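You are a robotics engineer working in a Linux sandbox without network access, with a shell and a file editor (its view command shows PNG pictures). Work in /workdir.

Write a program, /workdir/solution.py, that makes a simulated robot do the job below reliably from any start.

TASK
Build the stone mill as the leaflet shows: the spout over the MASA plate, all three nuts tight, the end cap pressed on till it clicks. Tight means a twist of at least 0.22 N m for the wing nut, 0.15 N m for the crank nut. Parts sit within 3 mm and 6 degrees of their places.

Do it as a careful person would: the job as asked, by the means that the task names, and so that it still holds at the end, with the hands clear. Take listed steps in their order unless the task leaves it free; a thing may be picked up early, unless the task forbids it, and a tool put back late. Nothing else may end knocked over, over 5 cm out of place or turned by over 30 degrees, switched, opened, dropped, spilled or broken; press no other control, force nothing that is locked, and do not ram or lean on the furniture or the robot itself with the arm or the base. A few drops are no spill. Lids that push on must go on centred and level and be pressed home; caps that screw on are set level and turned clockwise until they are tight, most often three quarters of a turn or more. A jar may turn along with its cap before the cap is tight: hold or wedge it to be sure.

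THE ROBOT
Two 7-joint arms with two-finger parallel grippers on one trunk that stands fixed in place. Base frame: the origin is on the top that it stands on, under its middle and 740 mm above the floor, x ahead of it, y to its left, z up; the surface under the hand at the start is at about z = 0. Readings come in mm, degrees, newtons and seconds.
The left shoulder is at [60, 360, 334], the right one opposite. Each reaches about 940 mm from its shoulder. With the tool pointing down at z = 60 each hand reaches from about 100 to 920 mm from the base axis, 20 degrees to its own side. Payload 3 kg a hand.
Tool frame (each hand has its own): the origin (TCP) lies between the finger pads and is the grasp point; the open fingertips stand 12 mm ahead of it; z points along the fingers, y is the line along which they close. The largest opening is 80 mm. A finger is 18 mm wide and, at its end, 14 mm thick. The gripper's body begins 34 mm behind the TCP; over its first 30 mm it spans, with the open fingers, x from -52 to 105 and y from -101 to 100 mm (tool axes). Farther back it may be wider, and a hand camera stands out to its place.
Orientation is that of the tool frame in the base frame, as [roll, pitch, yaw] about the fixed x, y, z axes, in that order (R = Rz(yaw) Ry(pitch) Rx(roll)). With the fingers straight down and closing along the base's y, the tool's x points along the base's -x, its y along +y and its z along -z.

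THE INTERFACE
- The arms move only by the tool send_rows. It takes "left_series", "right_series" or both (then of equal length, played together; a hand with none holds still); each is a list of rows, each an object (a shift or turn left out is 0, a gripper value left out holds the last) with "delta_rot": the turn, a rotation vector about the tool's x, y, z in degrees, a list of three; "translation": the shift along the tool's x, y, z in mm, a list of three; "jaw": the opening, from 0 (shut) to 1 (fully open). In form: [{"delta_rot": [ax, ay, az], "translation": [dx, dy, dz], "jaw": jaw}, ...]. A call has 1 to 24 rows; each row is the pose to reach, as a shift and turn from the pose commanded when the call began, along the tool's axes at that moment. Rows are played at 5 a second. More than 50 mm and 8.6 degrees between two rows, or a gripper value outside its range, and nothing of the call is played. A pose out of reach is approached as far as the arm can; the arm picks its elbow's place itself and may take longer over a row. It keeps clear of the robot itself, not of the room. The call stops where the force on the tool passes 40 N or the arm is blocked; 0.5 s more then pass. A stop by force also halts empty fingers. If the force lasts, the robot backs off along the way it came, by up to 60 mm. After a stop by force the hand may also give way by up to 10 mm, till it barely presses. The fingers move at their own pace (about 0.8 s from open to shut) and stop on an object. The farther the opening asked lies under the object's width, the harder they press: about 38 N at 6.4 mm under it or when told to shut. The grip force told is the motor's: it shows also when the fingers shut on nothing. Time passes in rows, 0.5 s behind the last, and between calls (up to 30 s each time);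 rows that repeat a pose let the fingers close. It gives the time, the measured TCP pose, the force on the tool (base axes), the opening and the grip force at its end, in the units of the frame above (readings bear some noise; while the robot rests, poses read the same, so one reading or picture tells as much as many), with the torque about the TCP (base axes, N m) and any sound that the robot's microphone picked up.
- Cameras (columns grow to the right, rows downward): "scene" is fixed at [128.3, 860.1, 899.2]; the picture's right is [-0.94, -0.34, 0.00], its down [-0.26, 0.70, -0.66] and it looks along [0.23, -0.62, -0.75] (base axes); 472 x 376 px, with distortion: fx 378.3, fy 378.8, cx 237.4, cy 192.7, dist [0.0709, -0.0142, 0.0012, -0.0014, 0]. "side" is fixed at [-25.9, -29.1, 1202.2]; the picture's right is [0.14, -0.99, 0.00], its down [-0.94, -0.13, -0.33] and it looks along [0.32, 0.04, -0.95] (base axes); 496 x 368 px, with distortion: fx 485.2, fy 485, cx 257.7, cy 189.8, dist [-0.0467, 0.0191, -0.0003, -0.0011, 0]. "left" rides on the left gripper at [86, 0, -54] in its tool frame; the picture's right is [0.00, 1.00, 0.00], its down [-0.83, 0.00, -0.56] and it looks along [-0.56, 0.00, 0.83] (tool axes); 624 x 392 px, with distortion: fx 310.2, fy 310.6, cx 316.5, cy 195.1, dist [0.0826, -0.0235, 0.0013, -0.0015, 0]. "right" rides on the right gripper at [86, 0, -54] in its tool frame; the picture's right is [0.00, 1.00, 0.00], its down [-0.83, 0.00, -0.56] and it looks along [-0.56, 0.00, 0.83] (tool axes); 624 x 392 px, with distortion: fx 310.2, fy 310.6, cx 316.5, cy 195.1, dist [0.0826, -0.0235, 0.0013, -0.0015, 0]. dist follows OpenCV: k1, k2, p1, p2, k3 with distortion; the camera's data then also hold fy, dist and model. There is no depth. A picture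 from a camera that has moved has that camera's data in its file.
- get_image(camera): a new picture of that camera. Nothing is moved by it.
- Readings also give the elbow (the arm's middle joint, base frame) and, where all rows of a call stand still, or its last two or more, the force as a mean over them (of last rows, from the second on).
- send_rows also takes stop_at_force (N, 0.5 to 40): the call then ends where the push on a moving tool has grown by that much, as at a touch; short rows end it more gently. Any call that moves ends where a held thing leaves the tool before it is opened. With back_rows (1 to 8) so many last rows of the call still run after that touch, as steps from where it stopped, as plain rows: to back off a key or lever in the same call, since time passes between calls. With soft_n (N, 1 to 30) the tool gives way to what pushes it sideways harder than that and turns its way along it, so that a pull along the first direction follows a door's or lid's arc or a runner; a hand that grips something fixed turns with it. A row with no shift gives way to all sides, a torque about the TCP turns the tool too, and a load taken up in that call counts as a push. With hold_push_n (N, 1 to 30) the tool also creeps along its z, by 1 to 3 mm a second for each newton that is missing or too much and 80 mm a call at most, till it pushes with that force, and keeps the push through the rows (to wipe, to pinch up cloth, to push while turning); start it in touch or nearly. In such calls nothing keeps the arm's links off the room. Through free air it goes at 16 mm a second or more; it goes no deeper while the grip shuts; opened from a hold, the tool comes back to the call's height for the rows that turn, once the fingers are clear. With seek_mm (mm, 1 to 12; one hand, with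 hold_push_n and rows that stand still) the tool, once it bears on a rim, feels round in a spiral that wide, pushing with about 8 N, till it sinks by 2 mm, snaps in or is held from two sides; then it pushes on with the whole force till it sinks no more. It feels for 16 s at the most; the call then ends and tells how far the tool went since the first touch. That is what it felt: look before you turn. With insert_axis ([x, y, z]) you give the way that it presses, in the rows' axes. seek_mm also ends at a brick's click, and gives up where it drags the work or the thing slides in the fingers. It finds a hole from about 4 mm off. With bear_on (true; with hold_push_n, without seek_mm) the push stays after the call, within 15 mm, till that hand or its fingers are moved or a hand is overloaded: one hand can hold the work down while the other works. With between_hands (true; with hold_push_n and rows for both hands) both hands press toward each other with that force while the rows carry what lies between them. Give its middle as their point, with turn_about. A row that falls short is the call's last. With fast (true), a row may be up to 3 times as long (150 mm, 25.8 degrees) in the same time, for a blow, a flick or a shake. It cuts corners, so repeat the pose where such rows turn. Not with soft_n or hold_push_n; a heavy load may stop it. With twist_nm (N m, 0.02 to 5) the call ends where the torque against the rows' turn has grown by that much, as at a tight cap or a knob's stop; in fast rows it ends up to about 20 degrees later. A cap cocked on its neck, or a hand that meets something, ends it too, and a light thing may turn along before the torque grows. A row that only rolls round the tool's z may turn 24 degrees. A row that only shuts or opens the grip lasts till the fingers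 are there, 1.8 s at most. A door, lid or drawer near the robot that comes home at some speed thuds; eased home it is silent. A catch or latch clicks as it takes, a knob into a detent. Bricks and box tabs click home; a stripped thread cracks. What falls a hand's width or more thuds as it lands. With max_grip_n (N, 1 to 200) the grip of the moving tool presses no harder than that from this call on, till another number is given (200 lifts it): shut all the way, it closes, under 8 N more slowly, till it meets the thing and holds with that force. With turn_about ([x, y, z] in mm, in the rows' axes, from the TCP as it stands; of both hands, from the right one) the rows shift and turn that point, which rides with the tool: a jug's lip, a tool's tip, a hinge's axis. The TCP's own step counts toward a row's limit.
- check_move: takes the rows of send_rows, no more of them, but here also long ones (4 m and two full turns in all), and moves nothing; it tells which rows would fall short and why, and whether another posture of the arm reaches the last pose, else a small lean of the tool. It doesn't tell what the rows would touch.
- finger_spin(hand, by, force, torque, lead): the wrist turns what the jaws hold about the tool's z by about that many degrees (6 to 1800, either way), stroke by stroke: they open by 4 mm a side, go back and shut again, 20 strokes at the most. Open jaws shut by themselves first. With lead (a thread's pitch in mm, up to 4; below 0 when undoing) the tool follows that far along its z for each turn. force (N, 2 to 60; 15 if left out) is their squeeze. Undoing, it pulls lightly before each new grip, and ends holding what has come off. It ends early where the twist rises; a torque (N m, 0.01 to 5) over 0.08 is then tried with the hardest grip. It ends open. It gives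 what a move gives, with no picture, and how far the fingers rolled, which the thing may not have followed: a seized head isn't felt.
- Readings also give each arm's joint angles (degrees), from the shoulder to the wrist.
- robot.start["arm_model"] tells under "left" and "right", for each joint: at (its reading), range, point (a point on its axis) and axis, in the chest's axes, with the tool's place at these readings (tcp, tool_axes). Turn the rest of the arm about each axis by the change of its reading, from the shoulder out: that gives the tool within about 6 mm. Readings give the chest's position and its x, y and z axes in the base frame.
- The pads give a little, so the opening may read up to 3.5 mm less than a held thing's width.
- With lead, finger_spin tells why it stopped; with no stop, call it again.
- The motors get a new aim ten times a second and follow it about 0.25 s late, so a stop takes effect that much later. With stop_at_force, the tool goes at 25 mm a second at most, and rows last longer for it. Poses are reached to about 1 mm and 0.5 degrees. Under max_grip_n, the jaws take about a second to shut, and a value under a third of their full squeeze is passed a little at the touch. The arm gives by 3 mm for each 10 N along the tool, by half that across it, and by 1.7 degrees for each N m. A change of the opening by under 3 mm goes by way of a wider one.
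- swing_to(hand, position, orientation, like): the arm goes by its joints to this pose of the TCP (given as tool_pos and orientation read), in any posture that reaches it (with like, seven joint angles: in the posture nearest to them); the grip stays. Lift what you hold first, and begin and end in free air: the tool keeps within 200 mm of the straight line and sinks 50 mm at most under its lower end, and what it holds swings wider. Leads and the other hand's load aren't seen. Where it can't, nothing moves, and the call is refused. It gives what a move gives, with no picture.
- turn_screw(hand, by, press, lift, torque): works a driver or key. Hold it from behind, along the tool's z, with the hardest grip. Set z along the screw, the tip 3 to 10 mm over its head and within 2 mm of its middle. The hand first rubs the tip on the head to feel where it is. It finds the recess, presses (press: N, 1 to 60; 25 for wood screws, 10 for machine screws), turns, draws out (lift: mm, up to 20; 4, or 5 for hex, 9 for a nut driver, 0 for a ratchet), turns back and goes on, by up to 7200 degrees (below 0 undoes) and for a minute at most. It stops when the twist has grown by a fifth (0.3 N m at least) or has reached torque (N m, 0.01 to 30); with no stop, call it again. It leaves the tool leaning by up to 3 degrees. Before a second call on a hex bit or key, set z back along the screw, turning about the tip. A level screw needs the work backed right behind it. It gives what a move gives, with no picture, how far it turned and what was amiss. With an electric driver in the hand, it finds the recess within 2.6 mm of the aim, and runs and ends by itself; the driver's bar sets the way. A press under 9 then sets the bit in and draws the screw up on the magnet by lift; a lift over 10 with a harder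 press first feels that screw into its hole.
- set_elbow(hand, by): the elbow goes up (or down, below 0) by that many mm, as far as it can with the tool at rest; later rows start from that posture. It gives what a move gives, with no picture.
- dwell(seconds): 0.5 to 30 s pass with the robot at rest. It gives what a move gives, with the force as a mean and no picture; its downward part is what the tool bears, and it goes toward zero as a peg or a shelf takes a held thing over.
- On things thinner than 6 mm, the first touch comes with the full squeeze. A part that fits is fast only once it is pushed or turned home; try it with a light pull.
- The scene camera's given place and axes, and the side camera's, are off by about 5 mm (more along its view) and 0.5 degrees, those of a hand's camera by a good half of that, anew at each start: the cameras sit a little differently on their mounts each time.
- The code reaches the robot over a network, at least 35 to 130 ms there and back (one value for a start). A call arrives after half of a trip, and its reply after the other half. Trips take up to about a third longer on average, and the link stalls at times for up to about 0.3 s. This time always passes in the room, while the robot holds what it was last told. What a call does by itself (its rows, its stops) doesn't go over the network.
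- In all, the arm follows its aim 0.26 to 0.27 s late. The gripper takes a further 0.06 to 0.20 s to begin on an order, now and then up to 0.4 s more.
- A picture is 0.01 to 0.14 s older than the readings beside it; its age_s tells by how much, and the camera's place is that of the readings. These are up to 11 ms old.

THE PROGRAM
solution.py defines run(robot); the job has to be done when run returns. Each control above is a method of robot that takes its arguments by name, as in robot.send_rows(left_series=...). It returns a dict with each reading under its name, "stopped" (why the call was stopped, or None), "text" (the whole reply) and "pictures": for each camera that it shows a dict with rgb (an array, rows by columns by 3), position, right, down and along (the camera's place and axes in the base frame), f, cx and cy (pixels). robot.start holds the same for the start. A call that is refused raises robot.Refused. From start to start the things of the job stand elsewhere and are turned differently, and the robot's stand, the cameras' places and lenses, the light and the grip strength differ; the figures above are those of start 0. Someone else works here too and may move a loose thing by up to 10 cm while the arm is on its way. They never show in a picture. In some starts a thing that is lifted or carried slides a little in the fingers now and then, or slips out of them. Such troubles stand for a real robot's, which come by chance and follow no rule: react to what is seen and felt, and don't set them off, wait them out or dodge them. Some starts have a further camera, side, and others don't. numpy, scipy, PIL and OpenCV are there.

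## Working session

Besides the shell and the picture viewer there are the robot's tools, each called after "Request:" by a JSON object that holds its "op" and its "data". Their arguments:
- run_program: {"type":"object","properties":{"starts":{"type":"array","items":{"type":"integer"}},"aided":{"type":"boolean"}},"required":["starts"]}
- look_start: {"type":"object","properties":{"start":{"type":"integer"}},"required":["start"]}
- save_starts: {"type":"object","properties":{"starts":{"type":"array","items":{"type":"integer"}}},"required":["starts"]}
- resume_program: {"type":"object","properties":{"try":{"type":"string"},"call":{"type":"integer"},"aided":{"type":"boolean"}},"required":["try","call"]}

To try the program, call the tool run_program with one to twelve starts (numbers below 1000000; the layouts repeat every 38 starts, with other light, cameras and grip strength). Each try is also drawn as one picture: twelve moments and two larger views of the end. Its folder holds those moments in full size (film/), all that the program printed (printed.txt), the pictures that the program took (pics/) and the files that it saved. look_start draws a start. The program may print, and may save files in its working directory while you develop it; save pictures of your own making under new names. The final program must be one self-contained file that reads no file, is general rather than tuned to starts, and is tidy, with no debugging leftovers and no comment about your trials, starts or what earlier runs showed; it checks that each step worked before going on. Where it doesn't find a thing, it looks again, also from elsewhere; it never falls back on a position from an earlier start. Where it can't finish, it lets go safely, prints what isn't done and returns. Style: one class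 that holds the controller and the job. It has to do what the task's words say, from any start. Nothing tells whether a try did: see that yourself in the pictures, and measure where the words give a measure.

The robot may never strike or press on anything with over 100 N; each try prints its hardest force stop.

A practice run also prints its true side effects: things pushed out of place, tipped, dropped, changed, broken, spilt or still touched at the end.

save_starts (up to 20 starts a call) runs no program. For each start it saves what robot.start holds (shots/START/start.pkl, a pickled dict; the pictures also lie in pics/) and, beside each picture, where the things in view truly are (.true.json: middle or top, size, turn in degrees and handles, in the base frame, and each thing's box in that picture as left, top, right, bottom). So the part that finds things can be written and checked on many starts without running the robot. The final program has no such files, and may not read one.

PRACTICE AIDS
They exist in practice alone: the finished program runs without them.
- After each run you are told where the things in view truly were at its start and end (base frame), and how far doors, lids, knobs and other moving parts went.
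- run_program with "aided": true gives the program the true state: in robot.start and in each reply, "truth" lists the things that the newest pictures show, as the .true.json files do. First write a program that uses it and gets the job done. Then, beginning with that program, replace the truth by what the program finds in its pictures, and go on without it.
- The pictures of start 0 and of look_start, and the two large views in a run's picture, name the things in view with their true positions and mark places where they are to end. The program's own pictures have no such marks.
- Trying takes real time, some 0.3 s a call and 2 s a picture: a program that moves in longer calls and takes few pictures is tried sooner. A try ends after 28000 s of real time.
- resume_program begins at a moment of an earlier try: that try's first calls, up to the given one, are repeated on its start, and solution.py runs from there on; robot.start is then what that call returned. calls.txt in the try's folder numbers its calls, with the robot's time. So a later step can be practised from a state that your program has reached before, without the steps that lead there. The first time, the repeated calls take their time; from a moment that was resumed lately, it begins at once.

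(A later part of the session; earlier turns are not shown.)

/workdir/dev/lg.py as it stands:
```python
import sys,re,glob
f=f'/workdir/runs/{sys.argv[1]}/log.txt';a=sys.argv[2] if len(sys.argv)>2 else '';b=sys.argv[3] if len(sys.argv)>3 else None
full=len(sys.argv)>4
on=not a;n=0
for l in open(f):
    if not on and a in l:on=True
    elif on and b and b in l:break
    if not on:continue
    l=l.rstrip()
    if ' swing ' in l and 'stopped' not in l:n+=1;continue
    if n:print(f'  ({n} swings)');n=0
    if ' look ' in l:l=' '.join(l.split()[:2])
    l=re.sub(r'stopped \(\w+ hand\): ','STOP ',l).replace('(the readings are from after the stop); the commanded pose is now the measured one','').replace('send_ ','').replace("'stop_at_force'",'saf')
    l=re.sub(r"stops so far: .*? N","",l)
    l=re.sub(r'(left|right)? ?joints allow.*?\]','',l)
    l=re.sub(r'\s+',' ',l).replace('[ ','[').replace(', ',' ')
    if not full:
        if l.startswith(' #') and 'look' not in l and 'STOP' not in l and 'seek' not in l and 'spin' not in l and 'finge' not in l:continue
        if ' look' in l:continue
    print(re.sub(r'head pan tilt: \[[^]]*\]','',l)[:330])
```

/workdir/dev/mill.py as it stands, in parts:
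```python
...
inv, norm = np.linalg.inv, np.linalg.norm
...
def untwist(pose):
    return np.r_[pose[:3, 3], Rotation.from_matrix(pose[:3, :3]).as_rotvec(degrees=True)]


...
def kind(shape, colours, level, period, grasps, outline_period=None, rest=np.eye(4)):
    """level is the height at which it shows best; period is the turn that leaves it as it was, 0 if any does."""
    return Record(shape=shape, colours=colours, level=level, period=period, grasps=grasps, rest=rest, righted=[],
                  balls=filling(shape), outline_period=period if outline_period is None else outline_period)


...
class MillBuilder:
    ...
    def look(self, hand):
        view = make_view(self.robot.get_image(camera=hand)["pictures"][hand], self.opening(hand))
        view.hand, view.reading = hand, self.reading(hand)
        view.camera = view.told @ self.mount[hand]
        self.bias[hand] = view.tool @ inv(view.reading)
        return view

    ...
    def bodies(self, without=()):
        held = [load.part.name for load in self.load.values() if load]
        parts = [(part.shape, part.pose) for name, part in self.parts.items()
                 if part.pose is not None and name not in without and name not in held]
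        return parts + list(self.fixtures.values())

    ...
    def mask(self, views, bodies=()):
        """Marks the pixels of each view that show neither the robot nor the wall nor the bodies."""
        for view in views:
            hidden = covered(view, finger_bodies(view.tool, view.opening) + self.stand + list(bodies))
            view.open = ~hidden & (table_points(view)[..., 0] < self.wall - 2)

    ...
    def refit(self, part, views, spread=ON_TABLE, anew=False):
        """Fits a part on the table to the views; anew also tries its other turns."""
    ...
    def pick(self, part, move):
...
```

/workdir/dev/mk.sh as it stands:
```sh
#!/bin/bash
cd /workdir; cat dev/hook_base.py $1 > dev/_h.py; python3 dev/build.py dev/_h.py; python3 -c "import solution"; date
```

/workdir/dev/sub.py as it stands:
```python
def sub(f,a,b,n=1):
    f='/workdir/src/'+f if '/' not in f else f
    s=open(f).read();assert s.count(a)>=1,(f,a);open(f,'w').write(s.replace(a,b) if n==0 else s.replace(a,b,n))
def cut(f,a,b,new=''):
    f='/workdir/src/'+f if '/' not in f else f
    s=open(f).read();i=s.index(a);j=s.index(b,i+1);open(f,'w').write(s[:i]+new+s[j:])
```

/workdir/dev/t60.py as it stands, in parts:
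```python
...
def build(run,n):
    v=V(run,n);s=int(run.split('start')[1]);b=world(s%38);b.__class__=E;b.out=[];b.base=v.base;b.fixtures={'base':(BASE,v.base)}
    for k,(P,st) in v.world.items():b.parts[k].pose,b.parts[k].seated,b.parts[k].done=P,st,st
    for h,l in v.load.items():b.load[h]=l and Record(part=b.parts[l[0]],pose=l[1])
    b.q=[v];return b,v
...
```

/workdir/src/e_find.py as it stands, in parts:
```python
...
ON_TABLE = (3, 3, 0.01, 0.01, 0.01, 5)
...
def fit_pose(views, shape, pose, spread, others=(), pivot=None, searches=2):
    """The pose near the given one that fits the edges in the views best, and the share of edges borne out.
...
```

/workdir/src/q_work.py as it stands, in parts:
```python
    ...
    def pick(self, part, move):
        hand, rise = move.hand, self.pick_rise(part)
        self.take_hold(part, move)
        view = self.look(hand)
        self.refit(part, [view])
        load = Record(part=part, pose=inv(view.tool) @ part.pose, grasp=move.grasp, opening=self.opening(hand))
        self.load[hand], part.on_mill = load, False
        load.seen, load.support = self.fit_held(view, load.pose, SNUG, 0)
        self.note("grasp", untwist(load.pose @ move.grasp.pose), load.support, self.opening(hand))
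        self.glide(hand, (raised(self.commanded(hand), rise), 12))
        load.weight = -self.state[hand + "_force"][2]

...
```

```bash
cd /workdir; grep -n "def fit_pose" -A32 src/e_find.py; cd dev; export OMP_NUM_THREADS=1 OPENBLAS_NUM_THREADS=1; cat > t62.py <<'EOF'
from t60 import *
for run in ('029_start85','029_start42','026_start55','026_start64','026_start47'):
  fs=sorted(glob.glob(f'/workdir/runs/{run}/v*_hopper-pick*'))
  for f in fs:
    n=int(f.split('/v')[-1][:3]);b,v=build(run,n);p=b.parts['hopper'];P0=p.pose
    print(run,n)
    b.mask([v],b.bodies(['hopper']))
    for sp in (ON_TABLE,(3,3,1.5,.01,.01,5),(3,3,1.5,2,2,.01),(2,2,1.5,3,3,.01)):
      for se in (1,2,3):
        P,s=fit_pose([v],p.shape,P0,sp,b.bodies(['hopper']),searches=se);print('  ',sp,se,untwist(inv(P0)@P),round(s,2))
    for sp in ((2,2,2,3,3,3),(1.5,1.5,1.5,2,2,2)):
      for se in (1,2,3):
        P,s=fit_pose([v],p.shape,P0,sp,b.bodies(['hopper']),v.tool,searches=se);print('  tool',sp,se,untwist(inv(P0)@P),round(s,2))
EOF
python3 t62.py
```

```text
120:def fit_pose(views, shape, pose, spread, others=(), pivot=None, searches=2):
121-    """The pose near the given one that fits the edges in the views best, and the share of edges borne out.
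122-
123-    spread tells how far it may shift and turn along the axes of the pivot, a level frame if left out.
124-    """
125-    frame, spread = shift(*pose[:3, 3]) if pivot is None else pivot, np.array(spread, float)
126-    before, after, values = np.array([inv(view.camera) @ frame for view in views]), inv(frame) @ pose, np.zeros(6)
127-    for stage in range(searches + 1):
128-        sights = [(view, *seen_edges(view, shape, ahead @ twist(values) @ after, finger_bodies(view.tool, view.opening) + list(others)))
129-                  for view, ahead in zip(views, before)]
130-        shown = [k for k, sight in enumerate(sights) if len(sight[1]) > 5]
131-        if not shown:
132-            return pose, 0.0
133-        sights = [sights[k] for k in shown]
134-        if stage < searches:
135-            values = values + search_edges(sights, lambda six: before[shown] @ twist(values + six) @ after, spread / 2 ** stage)
136-    values, support = fit_edges(sights, lambda six: before[shown] @ twist(six) @ after, spread, (2.5, 1.5), values)
137-    return frame @ twist(values) @ after, np.average(support, weights=[sight[3].sum() for sight in sights])
138-
139-
140-def pad_edges(opening):
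141-    """Points, tangents and weights of the outline of both dark finger pads, in the tool's frame."""
142-    corners = [(9, 0, 9.1), (9, 9, 9.1), (9, 9, -6), (9, 8, -6), (-9, 8, -6), (-9, 0, -6), (-9, 0, 1)]
143-    lines = [line(*ends, 0.7) for k, ends in enumerate(zip(corners, corners[1:])) if k != 2]
144-    points, tangents = (np.vstack([part[1:-1] for part in parts]) for parts in zip(*lines))
145-    points[:, 1] += opening / 2
146-    mirror = np.array([1, -1, 1])
147-    return np.vstack([points, points * mirror]), np.vstack([tangents, tangents * -mirror]), np.ones(2 * len(points))
148-
149-
150-def pad_view(views):
151-    """One camera's views merged into a view in which only its own fingers stay sharp."""
152-    merged = Record(**vars(views[0]))
029_start85 260
   (3, 3, 0.01, 0.01, 0.01, 5) 1 [ 3.16  2.63  0.   -0.    0.   -0.  ] 0.15
   (3, 3, 0.01, 0.01, 0.01, 5) 2 [ 3.21  2.67  0.   -0.    0.    0.01] 0.16
   (3, 3, 0.01, 0.01, 0.01, 5) 3 [ 3.24  2.71  0.   -0.    0.    0.01] 0.16
   (3, 3, 1.5, 0.01, 0.01, 5) 1 [-0.71  2.69  1.41 -0.   -0.    0.  ] 0.14
   (3, 3, 1.5, 0.01, 0.01, 5) 2 [-0.89  2.59  1.39 -0.   -0.    0.03] 0.14
   (3, 3, 1.5, 0.01, 0.01, 5) 3 [-0.89  2.59  1.39 -0.   -0.    0.03] 0.14
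   (3, 3, 1.5, 2, 2, 0.01) 1 [-1.02  0.89  1.12 -0.2   2.17 -0.  ] 0.23
   (3, 3, 1.5, 2, 2, 0.01) 2 [-1.67  0.87  1.39 -0.11  2.63 -0.  ] 0.27
   (3, 3, 1.5, 2, 2, 0.01) 3 [-1.85  0.97  1.44 -0.05  2.74 -0.  ] 0.26
   (2, 2, 1.5, 3, 3, 0.01) 1 [-1.15  0.36  1.32 -0.35  2.51 -0.  ] 0.27
   (2, 2, 1.5, 3, 3, 0.01) 2 [-1.16  0.39  1.32 -0.33  2.45 -0.  ] 0.27
   (2, 2, 1.5, 3, 3, 0.01) 3 [-1.16  0.39  1.32 -0.33  2.45 -0.  ] 0.27
  tool (2, 2, 2, 3, 3, 3) 1 [-3.67  2.19  3.91  1.83  4.01 -0.3 ] 0.46
  tool (2, 2, 2, 3, 3, 3) 2 [-3.68  2.2   3.87  1.88  4.02 -0.24] 0.47
  tool (2, 2, 2, 3, 3, 3) 3 [-3.68  2.2   3.87  1.88  4.02 -0.24] 0.47
  tool (1.5, 1.5, 1.5, 2, 2, 2) 1 [-3.48  1.36  4.16  1.74  3.79  0.17] 0.41
  tool (1.5, 1.5, 1.5, 2, 2, 2) 2 [-3.51  1.39  4.15  1.75  3.8   0.17] 0.42
  tool (1.5, 1.5, 1.5, 2, 2, 2) 3 [-3.51  1.38  4.14  1.75  3.79  0.17] 0.41
029_start85 327
   (3, 3, 0.01, 0.01, 0.01, 5) 1 [ 0.04 -3.76  0.    0.    0.   -0.01] 0.24
   (3, 3, 0.01, 0.01, 0.01, 5) 2 [ 0.04 -3.76  0.    0.    0.   -0.01] 0.24
   (3, 3, 0.01, 0.01, 0.01, 5) 3 [ 0.04 -3.76  0.    0.    0.   -0.01] 0.24
   (3, 3, 1.5, 0.01, 0.01, 5) 1 [ 1.98 -0.84  1.    0.    0.   -0.03] 0.28
   (3, 3, 1.5, 0.01, 0.01, 5) 2 [ 2.07 -0.84  0.98  0.    0.    0.02] 0.28
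   (3, 3, 1.5, 0.01, 0.01, 5) 3 [ 2.06 -0.83  0.98  0.    0.    0.01] 0.28
   (3, 3, 1.5, 2, 2, 0.01) 1 [-0.83 -0.98  0.75  0.26  1.67  0.  ] 0.51
   (3, 3, 1.5, 2, 2, 0.01) 2 [-0.86 -0.85  0.75  0.18  1.55  0.  ] 0.5
   (3, 3, 1.5, 2, 2, 0.01) 3 [-0.86 -0.85  0.75  0.18  1.55  0.  ] 0.5
   (2, 2, 1.5, 3, 3, 0.01) 1 [-0.84 -0.9   0.75  0.24  1.64  0.  ] 0.51
   (2, 2, 1.5, 3, 3, 0.01) 2 [-0.85 -0.77  0.77  0.2   1.56  0.  ] 0.51
   (2, 2, 1.5, 3, 3, 0.01) 3 [-0.85 -0.77  0.77  0.2   1.56  0.  ] 0.51
  tool (2, 2, 2, 3, 3, 3) 1 [-0.87 -0.8   0.77  0.19  1.57  0.7 ] 0.52
  tool (2, 2, 2, 3, 3, 3) 2 [-0.84 -0.95  0.77  0.26  1.68  0.87] 0.52
  tool (2, 2, 2, 3, 3, 3) 3 [-0.85 -0.86  0.76  0.19  1.57  0.74] 0.52
  tool (1.5, 1.5, 1.5, 2, 2, 2) 1 [-0.85 -0.67  0.82  0.22  1.53  0.58] 0.52
  tool (1.5, 1.5, 1.5, 2, 2, 2) 2 [-0.86 -0.66  0.83  0.22  1.51  0.56] 0.53
  tool (1.5, 1.5, 1.5, 2, 2, 2) 3 [-0.86 -0.66  0.83  0.22  1.51  0.56] 0.53
029_start42 272
   (3, 3, 0.01, 0.01, 0.01, 5) 1 [-3.34  0.2   0.   -0.   -0.    0.02] 0.22
   (3, 3, 0.01, 0.01, 0.01, 5) 2 [-3.34  0.2   0.   -0.   -0.    0.02] 0.22
   (3, 3, 0.01, 0.01, 0.01, 5) 3 [-3.34  0.2   0.   -0.   -0.    0.02] 0.22
   (3, 3, 1.5, 0.01, 0.01, 5) 1 [-1.36 -0.54  0.5   0.    0.   -0.01] 0.25
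   (3, 3, 1.5, 0.01, 0.01, 5) 2 [-1.45 -0.68  0.58 -0.    0.    0.05] 0.25
   (3, 3, 1.5, 0.01, 0.01, 5) 3 [-1.29 -0.76  0.67 -0.    0.    0.15] 0.26
   (3, 3, 1.5, 2, 2, 0.01) 1 [-3.09  0.42  2.57  2.36  2.27 -0.  ] 0.56
   (3, 3, 1.5, 2, 2, 0.01) 2 [-3.1   0.42  2.56  2.35  2.28 -0.  ] 0.56
   (3, 3, 1.5, 2, 2, 0.01) 3 [-3.1   0.42  2.56  2.35  2.28 -0.  ] 0.56
   (2, 2, 1.5, 3, 3, 0.01) 1 [-2.97  0.32  2.61  2.34  2.26 -0.  ] 0.55
   (2, 2, 1.5, 3, 3, 0.01) 2 [-2.98  0.33  2.6   2.34  2.26 -0.  ] 0.55
   (2, 2, 1.5, 3, 3, 0.01) 3 [-2.98  0.33  2.6   2.34  2.26 -0.  ] 0.55
  tool (2, 2, 2, 3, 3, 3) 1 [-3.13  0.45  2.57  2.41  2.27  1.23] 0.56
  tool (2, 2, 2, 3, 3, 3) 2 [-3.13  0.45  2.57  2.41  2.27  1.23] 0.56
  tool (2, 2, 2, 3, 3, 3) 3 [-3.13  0.45  2.57  2.41  2.27  1.23] 0.56
  tool (1.5, 1.5, 1.5, 2, 2, 2) 1 [-3.02  0.38  2.6   2.38  2.24  1.14] 0.55
  tool (1.5, 1.5, 1.5, 2, 2, 2) 2 [-3.02  0.38  2.6   2.38  2.24  1.14] 0.55
  tool (1.5, 1.5, 1.5, 2, 2, 2) 3 [-3.02  0.38  2.6   2.38  2.24  1.15] 0.55
026_start55 271
   (3, 3, 0.01, 0.01, 0.01, 5) 1 [-1.01  1.7   0.   -0.    0.   -0.06] 0.33
   (3, 3, 0.01, 0.01, 0.01, 5) 2 [-1.01  1.7   0.   -0.    0.   -0.06] 0.33
   (3, 3, 0.01, 0.01, 0.01, 5) 3 [-1.02  1.7   0.   -0.    0.   -0.04] 0.33
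   (3, 3, 1.5, 0.01, 0.01, 5) 1 [-0.65  0.84  0.51 -0.    0.   -0.01] 0.35
   (3, 3, 1.5, 0.01, 0.01, 5) 2 [-0.75  1.04  0.39 -0.    0.    0.  ] 0.34
   (3, 3, 1.5, 0.01, 0.01, 5) 3 [-0.82  1.03  0.38 -0.    0.    0.03] 0.35
   (3, 3, 1.5, 2, 2, 0.01) 1 [-1.17  0.3  -0.08 -0.69  0.2  -0.  ] 0.53
   (3, 3, 1.5, 2, 2, 0.01) 2 [-1.17  0.3  -0.08 -0.69  0.2  -0.  ] 0.53
   (3, 3, 1.5, 2, 2, 0.01) 3 [-1.17  0.3  -0.08 -0.69  0.2  -0.  ] 0.53
   (2, 2, 1.5, 3, 3, 0.01) 1 [-1.1   0.23 -0.06 -0.71  0.18 -0.  ] 0.52
   (2, 2, 1.5, 3, 3, 0.01) 2 [-1.08  0.21 -0.06 -0.71  0.17 -0.  ] 0.51
   (2, 2, 1.5, 3, 3, 0.01) 3 [-1.09  0.21 -0.06 -0.71  0.18 -0.  ] 0.52
  tool (2, 2, 2, 3, 3, 3) 1 [-1.1   0.2  -0.05 -0.72  0.19 -0.37] 0.52
  tool (2, 2, 2, 3, 3, 3) 2 [-1.1   0.22 -0.05 -0.71  0.19 -0.37] 0.53
  tool (2, 2, 2, 3, 3, 3) 3 [-1.1   0.22 -0.05 -0.71  0.19 -0.37] 0.53
  tool (1.5, 1.5, 1.5, 2, 2, 2) 1 [-0.46 -0.44  0.21 -0.8   0.04 -0.07] 0.49
  tool (1.5, 1.5, 1.5, 2, 2, 2) 2 [-0.46 -0.44  0.21 -0.8   0.04 -0.07] 0.49
  tool (1.5, 1.5, 1.5, 2, 2, 2) 3 [-0.54 -0.37  0.18 -0.79  0.05 -0.1 ] 0.49
026_start64 355
   (3, 3, 0.01, 0.01, 0.01, 5) 1 [ 0.34 -0.99 -0.    0.   -0.   -0.01] 0.25
   (3, 3, 0.01, 0.01, 0.01, 5) 2 [ 0.34 -0.99 -0.    0.   -0.   -0.01] 0.25
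   (3, 3, 0.01, 0.01, 0.01, 5) 3 [ 0.09 -0.89 -0.   -0.   -0.    0.  ] 0.26
   (3, 3, 1.5, 0.01, 0.01, 5) 1 [ 0.33 -0.01 -0.52  0.    0.   -0.16] 0.29
   (3, 3, 1.5, 0.01, 0.01, 5) 2 [ 0.38  0.03 -0.55  0.    0.   -0.16] 0.29
   (3, 3, 1.5, 0.01, 0.01, 5) 3 [ 0.34 -0.   -0.53  0.    0.   -0.1 ] 0.29
   (3, 3, 1.5, 2, 2, 0.01) 1 [-1.31  0.88  1.51  1.71  0.33 -0.  ] 0.48
   (3, 3, 1.5, 2, 2, 0.01) 2 [-1.32  0.86  1.52  1.72  0.36 -0.  ] 0.48
   (3, 3, 1.5, 2, 2, 0.01) 3 [-1.32  0.86  1.52  1.72  0.36 -0.  ] 0.48
   (2, 2, 1.5, 3, 3, 0.01) 1 [-1.3   0.83  1.53  1.73  0.36 -0.  ] 0.49
   (2, 2, 1.5, 3, 3, 0.01) 2 [-1.31  0.84  1.53  1.73  0.36 -0.  ] 0.48
   (2, 2, 1.5, 3, 3, 0.01) 3 [-1.31  0.84  1.53  1.73  0.36 -0.  ] 0.48
  tool (2, 2, 2, 3, 3, 3) 1 [-1.35  0.83  1.57  1.74  0.4   0.83] 0.49
  tool (2, 2, 2, 3, 3, 3) 2 [-1.35  0.83  1.57  1.74  0.4   0.83] 0.5
  tool (2, 2, 2, 3, 3, 3) 3 [-1.35  0.83  1.57  1.74  0.4   0.83] 0.5
  tool (1.5, 1.5, 1.5, 2, 2, 2) 1 [-1.36  0.73  1.63  1.65  0.43  0.76] 0.49
  tool (1.5, 1.5, 1.5, 2, 2, 2) 2 [-1.36  0.73  1.63  1.65  0.43  0.76] 0.49
  tool (1.5, 1.5, 1.5, 2, 2, 2) 3 [-1.36  0.74  1.62  1.65  0.42  0.76] 0.49
026_start47 265
   (3, 3, 0.01, 0.01, 0.01, 5) 1 [ 2.25  3.22  0.   -0.    0.    0.17] 0.23
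   (3, 3, 0.01, 0.01, 0.01, 5) 2 [ 2.31  3.27  0.   -0.    0.    0.25] 0.24
   (3, 3, 0.01, 0.01, 0.01, 5) 3 [ 2.31  3.27  0.   -0.    0.    0.25] 0.24
   (3, 3, 1.5, 0.01, 0.01, 5) 1 [ 2.06  1.7   0.77  0.    0.   -0.08] 0.24
   (3, 3, 1.5, 0.01, 0.01, 5) 2 [ 2.05  1.7   0.76  0.    0.   -0.07] 0.24
   (3, 3, 1.5, 0.01, 0.01, 5) 3 [ 2.18  1.69  0.81 -0.    0.   -0.04] 0.26
   (3, 3, 1.5, 2, 2, 0.01) 1 [-0.47  0.9   0.33 -0.8   1.31 -0.  ] 0.3
   (3, 3, 1.5, 2, 2, 0.01) 2 [-1.58  0.87  0.21 -0.91  1.71 -0.  ] 0.35
   (3, 3, 1.5, 2, 2, 0.01) 3 [-1.61  0.96  0.17 -0.9   1.72 -0.  ] 0.35
   (2, 2, 1.5, 3, 3, 0.01) 1 [-0.38  0.17  0.54 -0.95  1.48 -0.  ] 0.3
   (2, 2, 1.5, 3, 3, 0.01) 2 [-0.44  0.22  0.51 -0.96  1.49 -0.  ] 0.3
   (2, 2, 1.5, 3, 3, 0.01) 3 [-0.68  0.16  0.51 -1.    1.53 -0.  ] 0.31
  tool (2, 2, 2, 3, 3, 3) 1 [-2.63  1.62  3.05  1.22  2.61 -0.24] 0.46
  tool (2, 2, 2, 3, 3, 3) 2 [-2.59  1.58  3.06  1.21  2.61 -0.21] 0.46
  tool (2, 2, 2, 3, 3, 3) 3 [-2.6   1.59  3.06  1.21  2.61 -0.22] 0.46
  tool (1.5, 1.5, 1.5, 2, 2, 2) 1 [-2.49  1.45  3.12  1.19  2.54 -0.14] 0.46
  tool (1.5, 1.5, 1.5, 2, 2, 2) 2 [-2.51  1.47  3.11  1.19  2.54 -0.14] 0.45
  tool (1.5, 1.5, 1.5, 2, 2, 2) 3 [-2.51  1.47  3.11  1.19  2.54 -0.14] 0.45
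```

```bash
cd /workdir/dev; export OMP_NUM_THREADS=1 OPENBLAS_NUM_THREADS=1; cat > t63.py <<'EOF'
from t60 import *
rows=[]
for run in ('029_start85','029_start42','029_start57','026_start55','026_start64','026_start47','026_start51'):
  fs=sorted(glob.glob(f'/workdir/runs/{run}/v*-pick.pkl'))
  for f in fs:
    n=int(f.split('/v')[-1][:3]);b,v=build(run,n);nm=f.split('_')[-1].split('-')[0]
    p=next(p for k,p in b.parts.items() if k.replace(' ','')==nm);P0=p.pose
    if p.kind.pivot<5:continue
    o=b.bodies([p.name])
    P,s=fit_pose([v],p.shape,P0,ON_TABLE,o);Q,t=fit_pose([v],p.shape,P0,(2,2,2,3,3,3),o,v.tool)
    rows.append(f"{nm:9s} {run[-2:]} {n} {s:.2f} {t:.2f} {t/s:.2f} {untwist(inv(P0)@P)} {untwist(inv(P0)@Q)}")
print('\n'.join(sorted(rows)))
EOF
python3 t63.py
```

```text
bedstone  42 137 0.50 0.69 1.38 [ 0.38 -0.02  0.    0.    0.   -1.26] [0.36 0.03 0.47 0.13 0.09 0.19]
bedstone  47 147 0.63 0.71 1.13 [-0.3   0.21 -0.   -0.    0.   -0.58] [-0.41  0.07 -0.05 -0.39  0.3  -0.16]
bedstone  51 149 0.68 0.70 1.03 [-0.55  0.15  0.   -0.    0.   -0.22] [-0.54  0.13  0.21 -0.01  0.13  0.03]
bedstone  51 169 0.42 0.69 1.63 [-1.47  0.1   0.   -0.   -0.   -0.15] [ 0.37  0.43  0.66 -0.01 -0.24 -0.16]
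bedstone  55 141 0.62 0.74 1.20 [-0.53  0.37  0.   -0.   -0.   -0.37] [-0.51  0.34  0.39  0.04  0.13 -0.1 ]
bedstone  64 148 0.70 0.72 1.03 [-0.07  0.16  0.   -0.   -0.    0.08] [-0.03  0.08  0.12 -0.17 -0.15  0.14]
bedstone  85 138 0.73 0.78 1.06 [-0.07  0.35  0.    0.    0.   -0.07] [-0.17  0.33  0.13  0.01  0.3  -0.07]
bridge    42 300 0.57 0.59 1.04 [-0.02 -0.15 -0.   -0.    0.    0.01] [ 0.02 -0.1  -0.29  0.41  0.88 -0.15]
bridge    47 298 0.57 0.58 1.02 [-0.07 -0.14  0.   -0.   -0.   -0.08] [-0.12 -0.16 -0.05 -0.05 -0.86  0.19]
bridge    55 298 0.56 0.57 1.01 [-0.67 -3.84 -0.    0.   -0.    4.38] [-0.5  -3.83 -0.2  -0.13 -0.47  4.26]
bridge    55 319 0.63 0.64 1.02 [-0.23 -0.01 -0.   -0.   -0.   -0.11] [-0.07 -0.04 -0.04 -0.32 -0.68 -0.28]
bridge    64 381 0.58 0.63 1.10 [-0.34  0.44  0.   -0.    0.    0.07] [-0.06  0.4   0.48 -0.28 -0.17  0.08]
bridge    64 402 0.71 0.76 1.06 [-0.53  0.2  -0.    0.    0.    0.03] [-0.47  0.17 -0.12 -0.07  0.08  0.01]
bridge    85 355 0.48 0.60 1.24 [-0.28 -0.19 -0.   -0.   -0.   -0.01] [ 0.38 -0.21 -0.42 -0.17 -0.89  0.22]
crank     42 518 0.81 0.81 1.00 [-0.02 -0.13 -0.    0.   -0.   -0.09] [ 0.01 -0.13 -0.06 -0.   -0.01 -0.1 ]
crank     42 542 0.45 0.64 1.43 [-0.81  0.3  -0.    0.   -0.    0.73] [-0.   -0.06  0.36  0.38 -1.1   0.24]
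crank     47 497 0.56 0.65 1.16 [ 0.27  0.48  0.    0.   -0.   -0.1 ] [ 0.28 -0.1   1.13 -0.16 -0.82 -0.54]
crank     47 519 0.51 0.59 1.16 [-0.44 -0.28 -0.    0.   -0.    0.19] [-0.3  -0.13  0.53  0.55 -0.48  0.25]
crank     47 537 0.56 0.58 1.04 [-1.11 -0.23 -0.   -0.   -0.   -0.18] [ 0.16 -0.22  0.54  0.1   1.6  -0.62]
crank     55 555 0.53 0.65 1.24 [-0.78 -0.54 -0.   -0.   -0.   -0.11] [-0.5  -0.62  0.59 -0.32 -0.64 -0.16]
crank     64 590 0.52 0.68 1.32 [ 0.64 -0.41 -0.    0.   -0.    0.12] [ 0.97 -0.43  0.67  0.35 -0.82  0.04]
crank     64 610 0.53 0.58 1.10 [-0.48  0.06 -0.    0.   -0.    0.16] [-0.3  -0.13 -0.19 -0.64  0.02  0.02]
crank     85 545 0.67 0.71 1.05 [-0.69 -0.12 -0.   -0.   -0.   -0.27] [-0.36 -0.22 -0.14 -0.31 -0.17 -0.17]
crank     85 570 0.58 0.61 1.07 [-2.9  -0.27  0.    0.    0.    0.34] [-0.57 -0.21  1.19  0.17  1.5   0.13]
hopper    42 272 0.22 0.56 2.59 [-3.34  0.2   0.   -0.   -0.    0.02] [-3.13  0.45  2.57  2.41  2.27  1.23]
hopper    47 265 0.24 0.46 1.93 [ 2.31  3.27  0.   -0.    0.    0.25] [-2.59  1.58  3.06  1.21  2.61 -0.21]
hopper    55 271 0.33 0.53 1.62 [-1.01  1.7   0.   -0.    0.   -0.06] [-1.1   0.22 -0.05 -0.71  0.19 -0.37]
hopper    64 355 0.25 0.50 1.97 [ 0.34 -0.99 -0.    0.   -0.   -0.01] [-1.35  0.83  1.57  1.74  0.4   0.83]
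hopper    85 260 0.16 0.47 3.02 [ 3.21  2.67  0.   -0.    0.    0.01] [-3.68  2.2   3.87  1.88  4.02 -0.24]
hopper    85 327 0.24 0.52 2.16 [ 0.04 -3.76  0.    0.    0.   -0.01] [-0.84 -0.95  0.77  0.26  1.68  0.87]
spindle   42 166 0.71 0.67 0.94 [ 0.   -0.14 -0.03  0.08  0.   -0.  ] [ 2.65 -0.29  0.88 -0.   -1.16 -0.12]
spindle   47 173 0.47 0.61 1.28 [-0.   -0.27  0.03  0.25 -0.    0.  ] [ 1.2  -0.36  0.35  0.17 -0.64 -0.1 ]
spindle   47 95 0.63 0.69 1.09 [ 0.    0.2  -0.06  0.11  0.    0.  ] [ 1.16  0.15  0.18  0.07 -0.51  0.27]
spindle   51 197 0.56 0.61 1.08 [ 0.   -0.53  0.18 -0.35  0.   -0.  ] [ 2.07 -0.67 -0.02 -0.38 -0.83  0.07]
spindle   51 93 0.55 0.69 1.25 [-0.   -4.93  0.09 -2.61 -0.    0.  ] [-0.34 -4.87  0.28 -2.65 -0.2   0.11]
spindle   55 172 0.67 0.80 1.19 [ 0.   -0.23 -0.05 -0.1   0.   -0.  ] [ 3.32  0.04 -0.06  0.04 -1.63 -0.68]
spindle   55 90 0.60 0.58 0.97 [-0.    0.92  0.01 -0.12 -0.    0.  ] [ 1.93  0.92  0.14  0.1  -0.66  0.46]
spindle   57 87 0.46 0.70 1.51 [-0.   -5.23  1.18 -2.35 -0.    0.  ] [-0.79 -5.34 -0.79 -2.48 -0.17  0.02]
spindle   64 174 0.66 0.74 1.13 [ 0.   -0.26 -0.02 -0.23  0.   -0.  ] [ 2.6  -0.02  0.04  0.09 -1.48 -0.08]
spindle   64 93 0.66 0.66 1.01 [ 0.    4.35 -0.06  3.51 -0.   -0.  ] [-0.35  4.41 -0.06  3.54  0.25 -0.06]
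spindle   85 168 0.60 0.59 0.98 [-0.   -0.82  0.08  0.07 -0.    0.  ] [-0.22 -0.8   0.89  0.06  0.05  0.57]
spindle   85 85 0.62 0.68 1.08 [ 0.    0.76 -0.45  0.08  0.    0.  ] [ 2.45  0.55  0.11 -0.01 -0.95  0.06]
trough    42 111 0.71 0.76 1.07 [-0.99 -1.85  0.    0.    0.    1.71] [-0.94 -1.89  0.18 -0.02  0.26  1.54]
trough    47 119 0.69 0.73 1.07 [ 1.63  2.28  0.    0.    0.   -1.88] [ 1.59  2.49 -0.02  0.1   0.16 -1.95]
trough    51 121 0.48 0.61 1.28 [-0.58  2.21  0.    0.   -0.   -1.42] [ 0.12  2.07  0.24  0.06  0.23 -1.11]
trough    55 113 0.42 0.61 1.45 [-2.71  0.65  0.    0.    0.   -0.52] [-0.94  0.94  0.9  -0.11  0.15 -0.63]
trough    64 123 0.71 0.80 1.13 [ 0.71  0.62  0.    0.    0.   -0.78] [ 0.79  0.63  0.36  0.06  0.16 -0.96]
trough    85 110 0.56 0.71 1.28 [ 0.81  2.28  0.    0.    0.   -1.64] [ 0.84  2.14  0.42  0.06  0.19 -1.62]
```

```bash
cd /workdir; export OMP_NUM_THREADS=1 OPENBLAS_NUM_THREADS=1; cat > /tmp/e3.py <<'EOF'
import sys; sys.path.insert(0,'dev')
from sub import *
sub('q_work.py','''        view = self.look(hand)
        self.refit(part, [view])
        load = Record''','''        view, others = self.look(hand), self.bodies([part.name])
        level, level_support = fit_pose([view], part.shape, part.pose, ON_TABLE, others)
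        tilted, tilted_support = fit_pose([view], part.shape, part.pose, (2, 2, 2, 3, 3, 3), others, view.tool)
        part.pose = tilted if part.kind.pivot > 1 and tilted_support > 1.3 * level_support else level
        load = Record''')
EOF
python3 /tmp/e3.py; dev/mk.sh dev/h13.py; python3 dev/undef.py; cd dev; (python3 t29.py 19 > /tmp/emu/c.txt 2>&1 &  python3 t29.py 31 > /tmp/emu/d.txt 2>&1; wait); cat /tmp/emu/c.txt /tmp/emu/d.txt
```

```text
unknown attrs {'shape'}
19 [385 380] 135s (12) spindle>l-9(11) | bush>r-0(8) firstwi>l-9(12) pair9 grip>l55(4)
31 [385 380] 121s (12) spindle>r35(11) | feedwor>l64(7) firstwil-0(7) secondwl-0(7) pair9 endcap>l1(9)
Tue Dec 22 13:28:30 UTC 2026
```

Request:
{"op": "run_program", "data": {"starts": [127,95,69,93]}}

```text
start 127: the program ran to its end; ended at 587 s after 296 calls; force stops 0; side effects: none; picture: runs/031_start127/film.png
truly, at the start (base frame, mm): masa trough middle [229.0, 820.0, 12.0], turned 112.0 degrees; bed stone middle [500.0, 817.0, 15.0], turned 53.0 degrees; mill spindle middle [253.0, 474.0, 6.0], turned 83.0 degrees; runner stone middle [421.0, 275.0, 22.0], turned 14.0 degrees; feed worm middle [174.0, 493.0, 25.0], turned 173.0 degrees; corn hopper middle [175.0, 169.0, 27.0], turned -177.0 degrees; mill bridge middle [668.0, 53.0, 6.0], turned -90.0 degrees; bearing bush middle [191.0, 332.0, 11.0], turned -66.0 degrees; mill crank middle [484.0, 117.0, 37.0], turned -31.0 degrees; crank grip middle [418.0, 679.0, 28.0], turned -69.0 degrees; wing nut middle [173.0, 579.0, 11.0], turned 104.0 degrees; wing nut middle [218.0, 651.0, 11.0], turned -114.0 degrees; crank nut middle [182.0, 270.0, 8.0], turned 70.0 degrees; end cap middle [523.0, 971.0, 8.0], turned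 -147.0 degrees; narrow divider middle [415.0, -26.0, 48.0], turned 0.0 degrees; wide divider middle [415.0, -74.0, 48.0], turned 0.0 degrees
truly, at the end (base frame, mm): masa trough middle [370.0, 481.0, 30.0], turned -91.0 degrees; bed stone middle [385.0, 480.0, 37.0], turned 0.0 degrees; mill spindle middle [385.0, 480.0, 99.0], turned -167.0 degrees; runner stone middle [385.0, 481.0, 74.0], turned 101.0 degrees; feed worm middle [385.0, 480.0, 91.0], turned 107.0 degrees; corn hopper middle [384.0, 481.0, 107.0], turned -104.0 degrees; mill bridge middle [668.0, 53.0, 6.0], turned -90.0 degrees; bearing bush middle [191.0, 332.0, 11.0], turned -66.0 degrees; mill crank middle [484.0, 117.0, 37.0], turned -31.0 degrees; crank grip middle [418.0, 679.0, 28.0], turned -69.0 degrees; wing nut middle [173.0, 579.0, 11.0], turned 104.0 degrees; wing nut middle [218.0, 651.0, 11.0], turned -114.0 degrees; crank nut middle [182.0, 270.0, 8.0], turned 70.0 degrees; end cap middle [523.0, 971.0, 8.0], turned -147.0 degrees
570s matmul: Input operand 1 has a mismatch in its core dimension 0, with gufunc signature (n?,k),(k,m?)->(n?,m?) (size 0 is different from 4)
570s matmul: Input operand 1 has a mismatch in its core dimension 0, with gufunc signature (n?,k),(k,m?)->(n?,m?) (size 0 is different from 4)
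570s matmul: Input operand 1 has a mismatch in its core dimension 0, with gufunc signature (n?,k),(k,m?)->(n?,m?) (size 0 is different from 4)
570s matmul: Input operand 1 has a mismatch in its core dimension 0, with gufunc signature (n?,k),(k,m?)->(n?,m?) (size 0 is different from 4)
Giving up: matmul: Input operand 1 has a mismatch in its core dimension 0, with gufunc signature (n?,k),(k,m?)->(n?,m?) (size 0 is different from 4).
Not done: bridge, bush, first wing nut, second wing nut, crank, crank nut, grip, end cap
t 586.6 cpu 170

start 95: the program ran to its end; ended at 1435 s after 758 calls; force stops 0; side effects: none; picture: runs/031_start95/film.png
truly, at the start (base frame, mm): masa trough middle [205.0, 780.0, 12.0], turned -131.0 degrees; bed stone middle [594.0, 787.0, 15.0], turned 64.0 degrees; mill spindle middle [256.0, 452.0, 6.0], turned 93.0 degrees; runner stone middle [505.0, 110.0, 22.0], turned -90.0 degrees; feed worm middle [425.0, -85.0, 25.0], turned -178.0 degrees; corn hopper middle [332.0, 48.0, 27.0], turned -78.0 degrees; mill bridge middle [569.0, -3.0, 6.0], turned -2.0 degrees; bearing bush middle [106.0, 149.0, 11.0], turned 59.0 degrees; mill crank middle [193.0, 211.0, 37.0], turned 125.0 degrees; crank grip middle [155.0, 527.0, 28.0], turned 169.0 degrees; wing nut middle [187.0, 485.0, 11.0], turned -11.0 degrees; wing nut middle [391.0, 705.0, 11.0], turned 90.0 degrees; crank nut middle [229.0, -46.0, 8.0], turned 47.0 degrees; end cap middle [432.0, 674.0, 8.0], turned -148.0 degrees; narrow divider middle [415.0, -126.0, 48.0], turned 0.0 degrees; wide divider middle [415.0, -174.0, 48.0], turned 0.0 degrees
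truly, at the end (base frame, mm): masa trough middle [370.0, 380.0, 30.0], turned -90.0 degrees; bed stone middle [385.0, 380.0, 37.0], turned 0.0 degrees; mill spindle middle [385.0, 380.0, 99.0], turned -175.0 degrees; runner stone middle [385.0, 380.0, 74.0], turned 9.0 degrees; feed worm middle [385.0, 380.0, 91.0], turned 96.0 degrees; corn hopper middle [385.0, 380.0, 107.0], turned -50.0 degrees; mill bridge middle [384.0, 381.0, 146.0], turned 90.0 degrees; bearing bush middle [384.0, 380.0, 151.0], turned 37.0 degrees; mill crank middle [390.0, 342.0, 200.0], turned -81.0 degrees; crank grip middle [396.0, 305.0, 200.0], turned 103.0 degrees; wing nut middle [385.0, 268.0, 162.0], turned 141.0 degrees; wing nut middle [385.0, 492.0, 162.0], turned 3.0 degrees; crank nut middle [385.0, 379.0, 190.0], turned 33.0 degrees; end cap middle [396.0, 305.0, 236.0], turned 174.0 degrees
585s the bush is not where it was
The mill is built.
t 1435.4 cpu 226

start 69: the program ran to its end; ended at 1487 s after 751 calls; force stops 0; side effects: none; picture: runs/031_start69/film.png
truly, at the start (base frame, mm): masa trough middle [330.0, 623.0, 12.0], turned -64.0 degrees; bed stone middle [445.0, 827.0, 15.0], turned 141.0 degrees; mill spindle middle [258.0, 363.0, 6.0], turned 92.0 degrees; runner stone middle [498.0, 107.0, 22.0], turned -90.0 degrees; feed worm middle [170.0, 325.0, 25.0], turned -99.0 degrees; corn hopper middle [250.0, 156.0, 27.0], turned -138.0 degrees; mill bridge middle [565.0, 5.0, 6.0], turned 0.0 degrees; bearing bush middle [435.0, 199.0, 11.0], turned -110.0 degrees; mill crank middle [90.0, 81.0, 37.0], turned 141.0 degrees; crank grip middle [577.0, 796.0, 28.0], turned 154.0 degrees; wing nut middle [89.0, 601.0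, 11.0], turned 89.0 degrees; wing nut middle [503.0, 240.0, 11.0], turned -25.0 degrees; crank nut middle [543.0, -56.0, 8.0], turned -141.0 degrees; end cap middle [691.0, 640.0, 8.0], turned -162.0 degrees; stone mill leaflet middle [641.0, 396.0, 133.0], turned -90.0 degrees; steamer lid middle [575.0, -320.0, 26.0], turned -90.0 degrees
truly, at the end (base frame, mm): masa trough middle [371.0, 380.0, 30.0], turned -91.0 degrees; bed stone middle [386.0, 380.0, 37.0], turned 180.0 degrees; mill spindle middle [385.0, 379.0, 99.0], turned -179.0 degrees; runner stone middle [386.0, 379.0, 74.0], turned 4.0 degrees; feed worm middle [386.0, 379.0, 91.0], turned 1.0 degrees; corn hopper middle [386.0, 379.0, 107.0], turned -99.0 degrees; mill bridge middle [385.0, 379.0, 146.0], turned 90.0 degrees; bearing bush middle [386.0, 379.0, 151.0], turned 154.0 degrees; mill crank middle [387.0, 341.0, 200.0], turned -89.0 degrees; crank grip middle [388.0, 304.0, 199.0], turned 96.0 degrees; wing nut middle [385.0, 492.0, 162.0], turned -24.0 degrees; wing nut middle [385.0, 268.0, 162.0], turned -116.0 degrees; crank nut middle [386.0, 378.0, 190.0], turned 117.0 degrees; end cap middle [388.0, 303.0, 236.0], turned 134.0 degrees
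452s the left arm fell short of its aim
485s the right arm fell short of its aim
The mill is built.
t 1486.6 cpu 243

start 93: the program ran to its end; ended at 1350 s after 700 calls; force stops 0; side effects: none; picture: runs/031_start93/film.png
truly, at the start (base frame, mm): masa trough middle [265.0, 442.0, 12.0], turned 161.0 degrees; bed stone middle [618.0, 385.0, 15.0], turned 11.0 degrees; mill spindle middle [257.0, 97.0, 6.0], turned 95.0 degrees; runner stone middle [510.0, -202.0, 22.0], turned -80.0 degrees; feed worm middle [457.0, -86.0, 25.0], turned -2.0 degrees; corn hopper middle [346.0, -216.0, 27.0], turned 37.0 degrees; mill bridge middle [673.0, -279.0, 6.0], turned 101.0 degrees; bearing bush middle [135.0, -220.0, 11.0], turned 159.0 degrees; mill crank middle [145.0, -60.0, 37.0], turned 19.0 degrees; crank grip middle [509.0, 408.0, 28.0], turned -38.0 degrees; wing nut middle [193.0, 206.0, 11.0], turned 32.0 degrees; wing nut middle [528.0, 329.0, 11.0], turned 85.0 degrees; crank nut middle [259.0, -39.0, 8.0], turned -45.0 degrees; end cap middle [406.0, 247.0, 8.0], turned -70.0 degrees; stone mill leaflet middle [639.0, 80.0, 133.0], turned -90.0 degrees; narrow divider middle [415.0, -426.0, 48.0], turned 0.0 degrees
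truly, at the end (base frame, mm): masa trough middle [370.0, 81.0, 30.0], turned -91.0 degrees; bed stone middle [385.0, 79.0, 37.0], turned 90.0 degrees; mill spindle middle [385.0, 79.0, 99.0], turned -177.0 degrees; runner stone middle [385.0, 80.0, 74.0], turned 6.0 degrees; feed worm middle [385.0, 80.0, 91.0], turned 94.0 degrees; corn hopper middle [385.0, 80.0, 107.0], turned 50.0 degrees; mill bridge middle [384.0, 80.0, 146.0], turned 90.0 degrees; bearing bush middle [385.0, 80.0, 151.0], turned 71.0 degrees; mill crank middle [387.0, 42.0, 200.0], turned -87.0 degrees; crank grip middle [390.0, 4.0, 199.0], turned -102.0 degrees; wing nut middle [385.0, 192.0, 162.0], turned 154.0 degrees; wing nut middle [385.0, -32.0, 162.0], turned -85.0 degrees; crank nut middle [385.0, 79.0, 190.0], turned -155.0 degrees; end cap middle [389.0, 4.0, 236.0], turned -53.0 degrees
The mill is built.
t 1350.3 cpu 141
```

```bash
cd /workdir; python3 dev/lg.py 031_start127 "PART bridge" "ZZZ" full | cut -c1-220 | head -30; echo; python3 dev/lg.py 031_start69 "PART feed" "PART hopper" full | cut -c1-250 | head -70
```

```text
PART bridge
CHECKPOINT trouble1 292
 TROUBLE matmul: Input operand 1 has a mismatch in its core dimension 0 with gufunc signature (n?,k),(k,m?)->(n?,m?) (size 0 is different from 4)
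CHECKPOINT trouble2 292
 TROUBLE matmul: Input operand 1 has a mismatch in its core dimension 0 with gufunc signature (n?,k),(k,m?)->(n?,m?) (size 0 is different from 4)
CHECKPOINT trouble3 292
 TROUBLE matmul: Input operand 1 has a mismatch in its core dimension 0 with gufunc signature (n?,k),(k,m?)->(n?,m?) (size 0 is different from 4)
CHECKPOINT trouble4 292
 TROUBLE matmul: Input operand 1 has a mismatch in its core dimension 0 with gufunc signature (n?,k),(k,m?)->(n?,m?) (size 0 is different from 4)

PART feed worm
 plan feed worm left False 7.09 [-1.37 0.72 43.29 68.62 36.09 -108.84]
 #224 444.2 l n1 [0. 0. 0.][0. 0. 0.] -> [384.3 379.1 254.3] [-179.7 -41.8 -175.6] F[0.1 -0.3 0.1] M[0.01 -0.01 0.0] o34.8 g0.0
  (1 swings)
 REFUSED swing_to it found no way there; nothing moved
 #226 451.1 l n24 [-61.4 -4.7 116.8][-3.7 8.8 1.4] -> [177.7 318.0 119.9] [179.6 -63.3 143.7] F[-0.2 0.0 -0.2] M[0.0 0.02 -0.01] o34.8 g0.0 left hand out of reach approached as far as the arm can: row 22 (row 22: the arm would meet the robot's body; 
#227 look
 confirm [2.15 -1.39 0.0 0.0 0.0 -1.63] 0.33
 #228 452.0 l n16 [-58.8 -0.4 40.9][-2.3 1.2 1.3] {saf: 6} -> [177.7 318.0 119.9] [179.6 -63.3 143.6] F[-0.5 -0.3 -0.6] M[0.01 -0.01 -0.01] o34.8 g0.0 left hand out of reach approached as far as the arm can: row 1 (row 1: the arm would meet the robot
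CHECKPOINT trouble1 228
 TROUBLE the left arm fell short of its aim
 plan feed worm right False 8.79 [0.25 -1.13 43.37 66.14 37.36 -106.28]
 #229 467.1 r n1 [0. 0. 0.][0. 0. 0.] -> [262.4 -793.3 468.0] [-180.0 0.1 104.0] F[-0.6 0.0 -0.3] M[0.04 -0.01 -0.03] o34.0 g0.0
  (8 swings)
 REFUSED swing_to it found no way there; nothing moved
 #238 484.3 r n9 [17.6 36.5 28. ][-2.3 1.3 -6.9] -> [173.1 312.9 107.1] [-175.0 -63.1 139.6] F[-0.9 -0.1 -0.5] M[0.0 -0.02 0.0] o34.0 g0.0 right hand out of reach approached as far as the arm can: row 8 (row 8: the arm would meet the robot's body; sh
#239 look
 confirm [-2.17 -0.79 -0.0 0.0 -0.0 -1.68] 0.37
 #240 485.3 r n15 [-46. 11.6 32.7][-2.5 0.7 -1.3] {saf: 6} -> [173.3 312.8 107.2] [-175.1 -63.1 139.6] F[0.4 0.0 1.3] M[0.01 -0.07 -0.02] o34.0 g0.2 right hand out of reach approached as far as the arm can: row 1 (row 1: the arm would meet the robot'
CHECKPOINT trouble2 240
 TROUBLE the right arm fell short of its aim
 plan feed worm right False 9.27 [-3.88 -6.54 38.9 24.89 -38.43 62.55]
 #241 501.4 r n1 [0. 0. 0.][0. 0. 0.] -> [173.3 312.7 107.1] [-175.1 -63.1 139.6] F[-0.6 0.1 0.1] M[0.02 0.0 0.0] o31.6 g0.0
  (6 swings)
#248 look
 confirm [0.09 0.51 0.0 0.0 0.0 -0.18] 0.12
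 #249 517.3 r n13 [37.1 -1.7 41.2][0.2 -0. 0.2] {saf: 6} -> [176.5 321.3 46.7] [-179.8 43.4 -30.7] F[0.1 -0.3 -0.2] M[0.0 -0.01 0.0] o31.6 g0.0
#250 look
 confirm [0.16 0.14 -0.12 0.0 0.0 0.05] 0.11
 #251 518.9 r n4 [4.7 0.3 5.4][-0.1 -0. -0.1] {saf: 5} -> [176.1 320.7 38.7] [-179.8 43.4 -30.7] F[-0.3 0.0 0.4] M[0.01 0.0 -0.01] o31.6 g0.1
 #252 519.9 r n1 [0. 0. 0.][0. 0. 0.] -> [176.2 320.8 38.9] [-179.8 43.4 -30.8] F[0.1 0.0 -0.2] M[-0.01 0.02 0.01] o25.8 g19.6
#253 look
 grasp [-0.23 0.52 -0.42 -0.11 -0.08 -0.04] 0.44 25.8
 #254 521.7 r n6 [-43.3 0. -45.8][-0. -0. 0.] -> [176.3 321.0 102.1] [-179.9 43.4 -30.7] F[-0.5 -0.6 -0.9] M[-0.02 -0.01 -0.01] o25.8 g20.4
  (6 swings)
#261 look
 slid [0.07 0.01 0.03 0.01 0.02 -0.02] 0.48 0.48 0.44
 #262 534.6 r n19 [31.1 -1.1 31.2][0.2 0.1 0.1] {saf: 3} -> [361.3 39.4 38.8] [-179.9 43.3 80.8] F[-0.3 -0.1 -0.3] M[0.0 -0.03 -0.02] o25.8 g20.0 stopped in row 18 (right hand): the force on the tool changed by as much as was asked; the commanded pos
 #263 535.6 r n1 [0. 0. 0.][0. 0. 0.] -> [361.3 39.4 38.8] [-179.8 43.3 80.8] F[-0.3 -0.3 -0.5] M[-0.03 -0.03 0.0] o32.1 g0.1
 #264 537.6 r n7 [-43.2 -0.1 -45.8][0.1 0. -0. ] -> [361.0 39.3 101.5] [-179.8 43.2 80.9] F[-0.7 -1.0 -0.1] M[-0.04 -0.02 0.02] o32.1 g0.0
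#265 look
 confirm [0.12 0.69 0.0 0.0 0.0 0.13] 0.17
 plan feed worm left True 1.41 [0.0 0.0 44.17 -80.29 7.02 151.01]
 #266 539.7 l n1 [0. 0. 0.][0. 0. 0.] -> [262.4 792.7 468.2] [179.9 -0.1 -116.7] F[-0.1 -0.4 -0.1] M[-0.01 0.04 -0.04] o35.8 g0.2
  (7 swings)
#274 look
 confirm [-1.12 -2.65 -0.0 0.0 0.0 -1.01] 0.32
 #275 556.6 l n13 [-47.7 2. 31.5][-0.9 0. 0.5] {saf: 6} -> [360.7 32.8 50.8] [-179.9 -56.2 -175.9] F[0.3 -1.1 0.4] M[-0.01 0.01 0.02] o35.8 g0.0
#276 look
 confirm [0.27 -0.23 -0.22 0.0 0.0 -0.21] 0.34
 #277 558.2 l n4 [-5.7 0.1 3.8][-0.2 -0. 0.1] {saf: 5} -> [360.8 32.5 44.2] [-179.8 -56.1 -176.5] F[0.3 0.0 -0.6] M[0.0 0.01 0.0] o35.8 g0.0
 #278 559.4 l n1 [0. 0. 0.][0. 0. 0.] -> [360.7 32.4 44.4] [-179.8 -56.1 -176.5] F[0.3 -0.5 0.3] M[-0.02 -0.02 0.02] o25.8 g20.3
#279 look
 grasp [-0.96 0.03 1.35 -1.05 -0.17 0.46] 0.69 25.8
 #280 561.3 l n6 [52.3 0. -35.2][0. 0. -0.] -> [360.6 32.7 107.1] [-179.9 -56.2 -176.4] F[-0.8 0.4 -0.3] M[0.03 -0.03 -0.01] o25.8 g20.1
  (3 swings)
#284 look
 slid [-0.02 -0.02 -0.08 -0.0 0.02 0.04] 0.62 0.62 0.69
 drift [0.09 -0.03 0.86 -0.01 0.02 0.06] 0.73
 mate [0.0 -0.01 4.0 -0.0 0.1 -170.57] 0.63
 #285 566.4 l n1 [-4.5 -1.9 1.7][0.9 0.2 -0.9] -> [385.8 380.6 249.4] [180.0 -56.0 -179.4] F[0.1 0.1 0.0] M[-0.01 0.01 0.05] o25.8 g20.2
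#286 look
 slid [0.01 -0.0 -0.02 -0.01 0.02 0.03] 0.62 0.62 0.69
 drift [0.08 0.01 0.94 -0.01 0.03 0.05] 0.72
 mate [-0.0 -0.01 4.0 0.08 0.11 -170.5] 0.61
 #287 567.5 l n1 [-5.8 0.3 4.1][0. -0.1 -0.1] {saf: 8} -> [385.9 380.6 242.1] [-179.9 -56.1 -179.5] F[0.2 -0.8 0.0] M[0.02 -0.01 -0.01] o25.8 g20.1
 #288 572.1 l n20 [-0. 0. -0.][0. -0. -0.] {'hold_push_n': 4 'insert_axis': [-0.8296367139379148 -0.0002708630504057896 0.5583035460388066]} -> [385.5 380.6 223.3] [-179.9 -56.1 -179.5] F[-1.2 0.0 0.1] M[0.01 0.03 0.02] o25.8 g20.0
 felt 0 109.39 [0.0 0.0 0.0] [-1.2 0.0 0.4]
 #289 576.7 l n20 [-0. 0.1 -0. ][-0. 0. -0.] {'hold_push_n': 4 'insert_axis': [-0.8296367139379154 -0.00027086305040579373 0.558303546038807]} -> [385.8 380.0 203.5] [-179.9 -56.1 -179.5] F[0.1 -0.7 -0.4] M[0.02 0.03 0.03] o25.8 g20.3
 felt 0 89.59 [0.0 0.0 0.0] [0.1 -0.7 -0.1]
```

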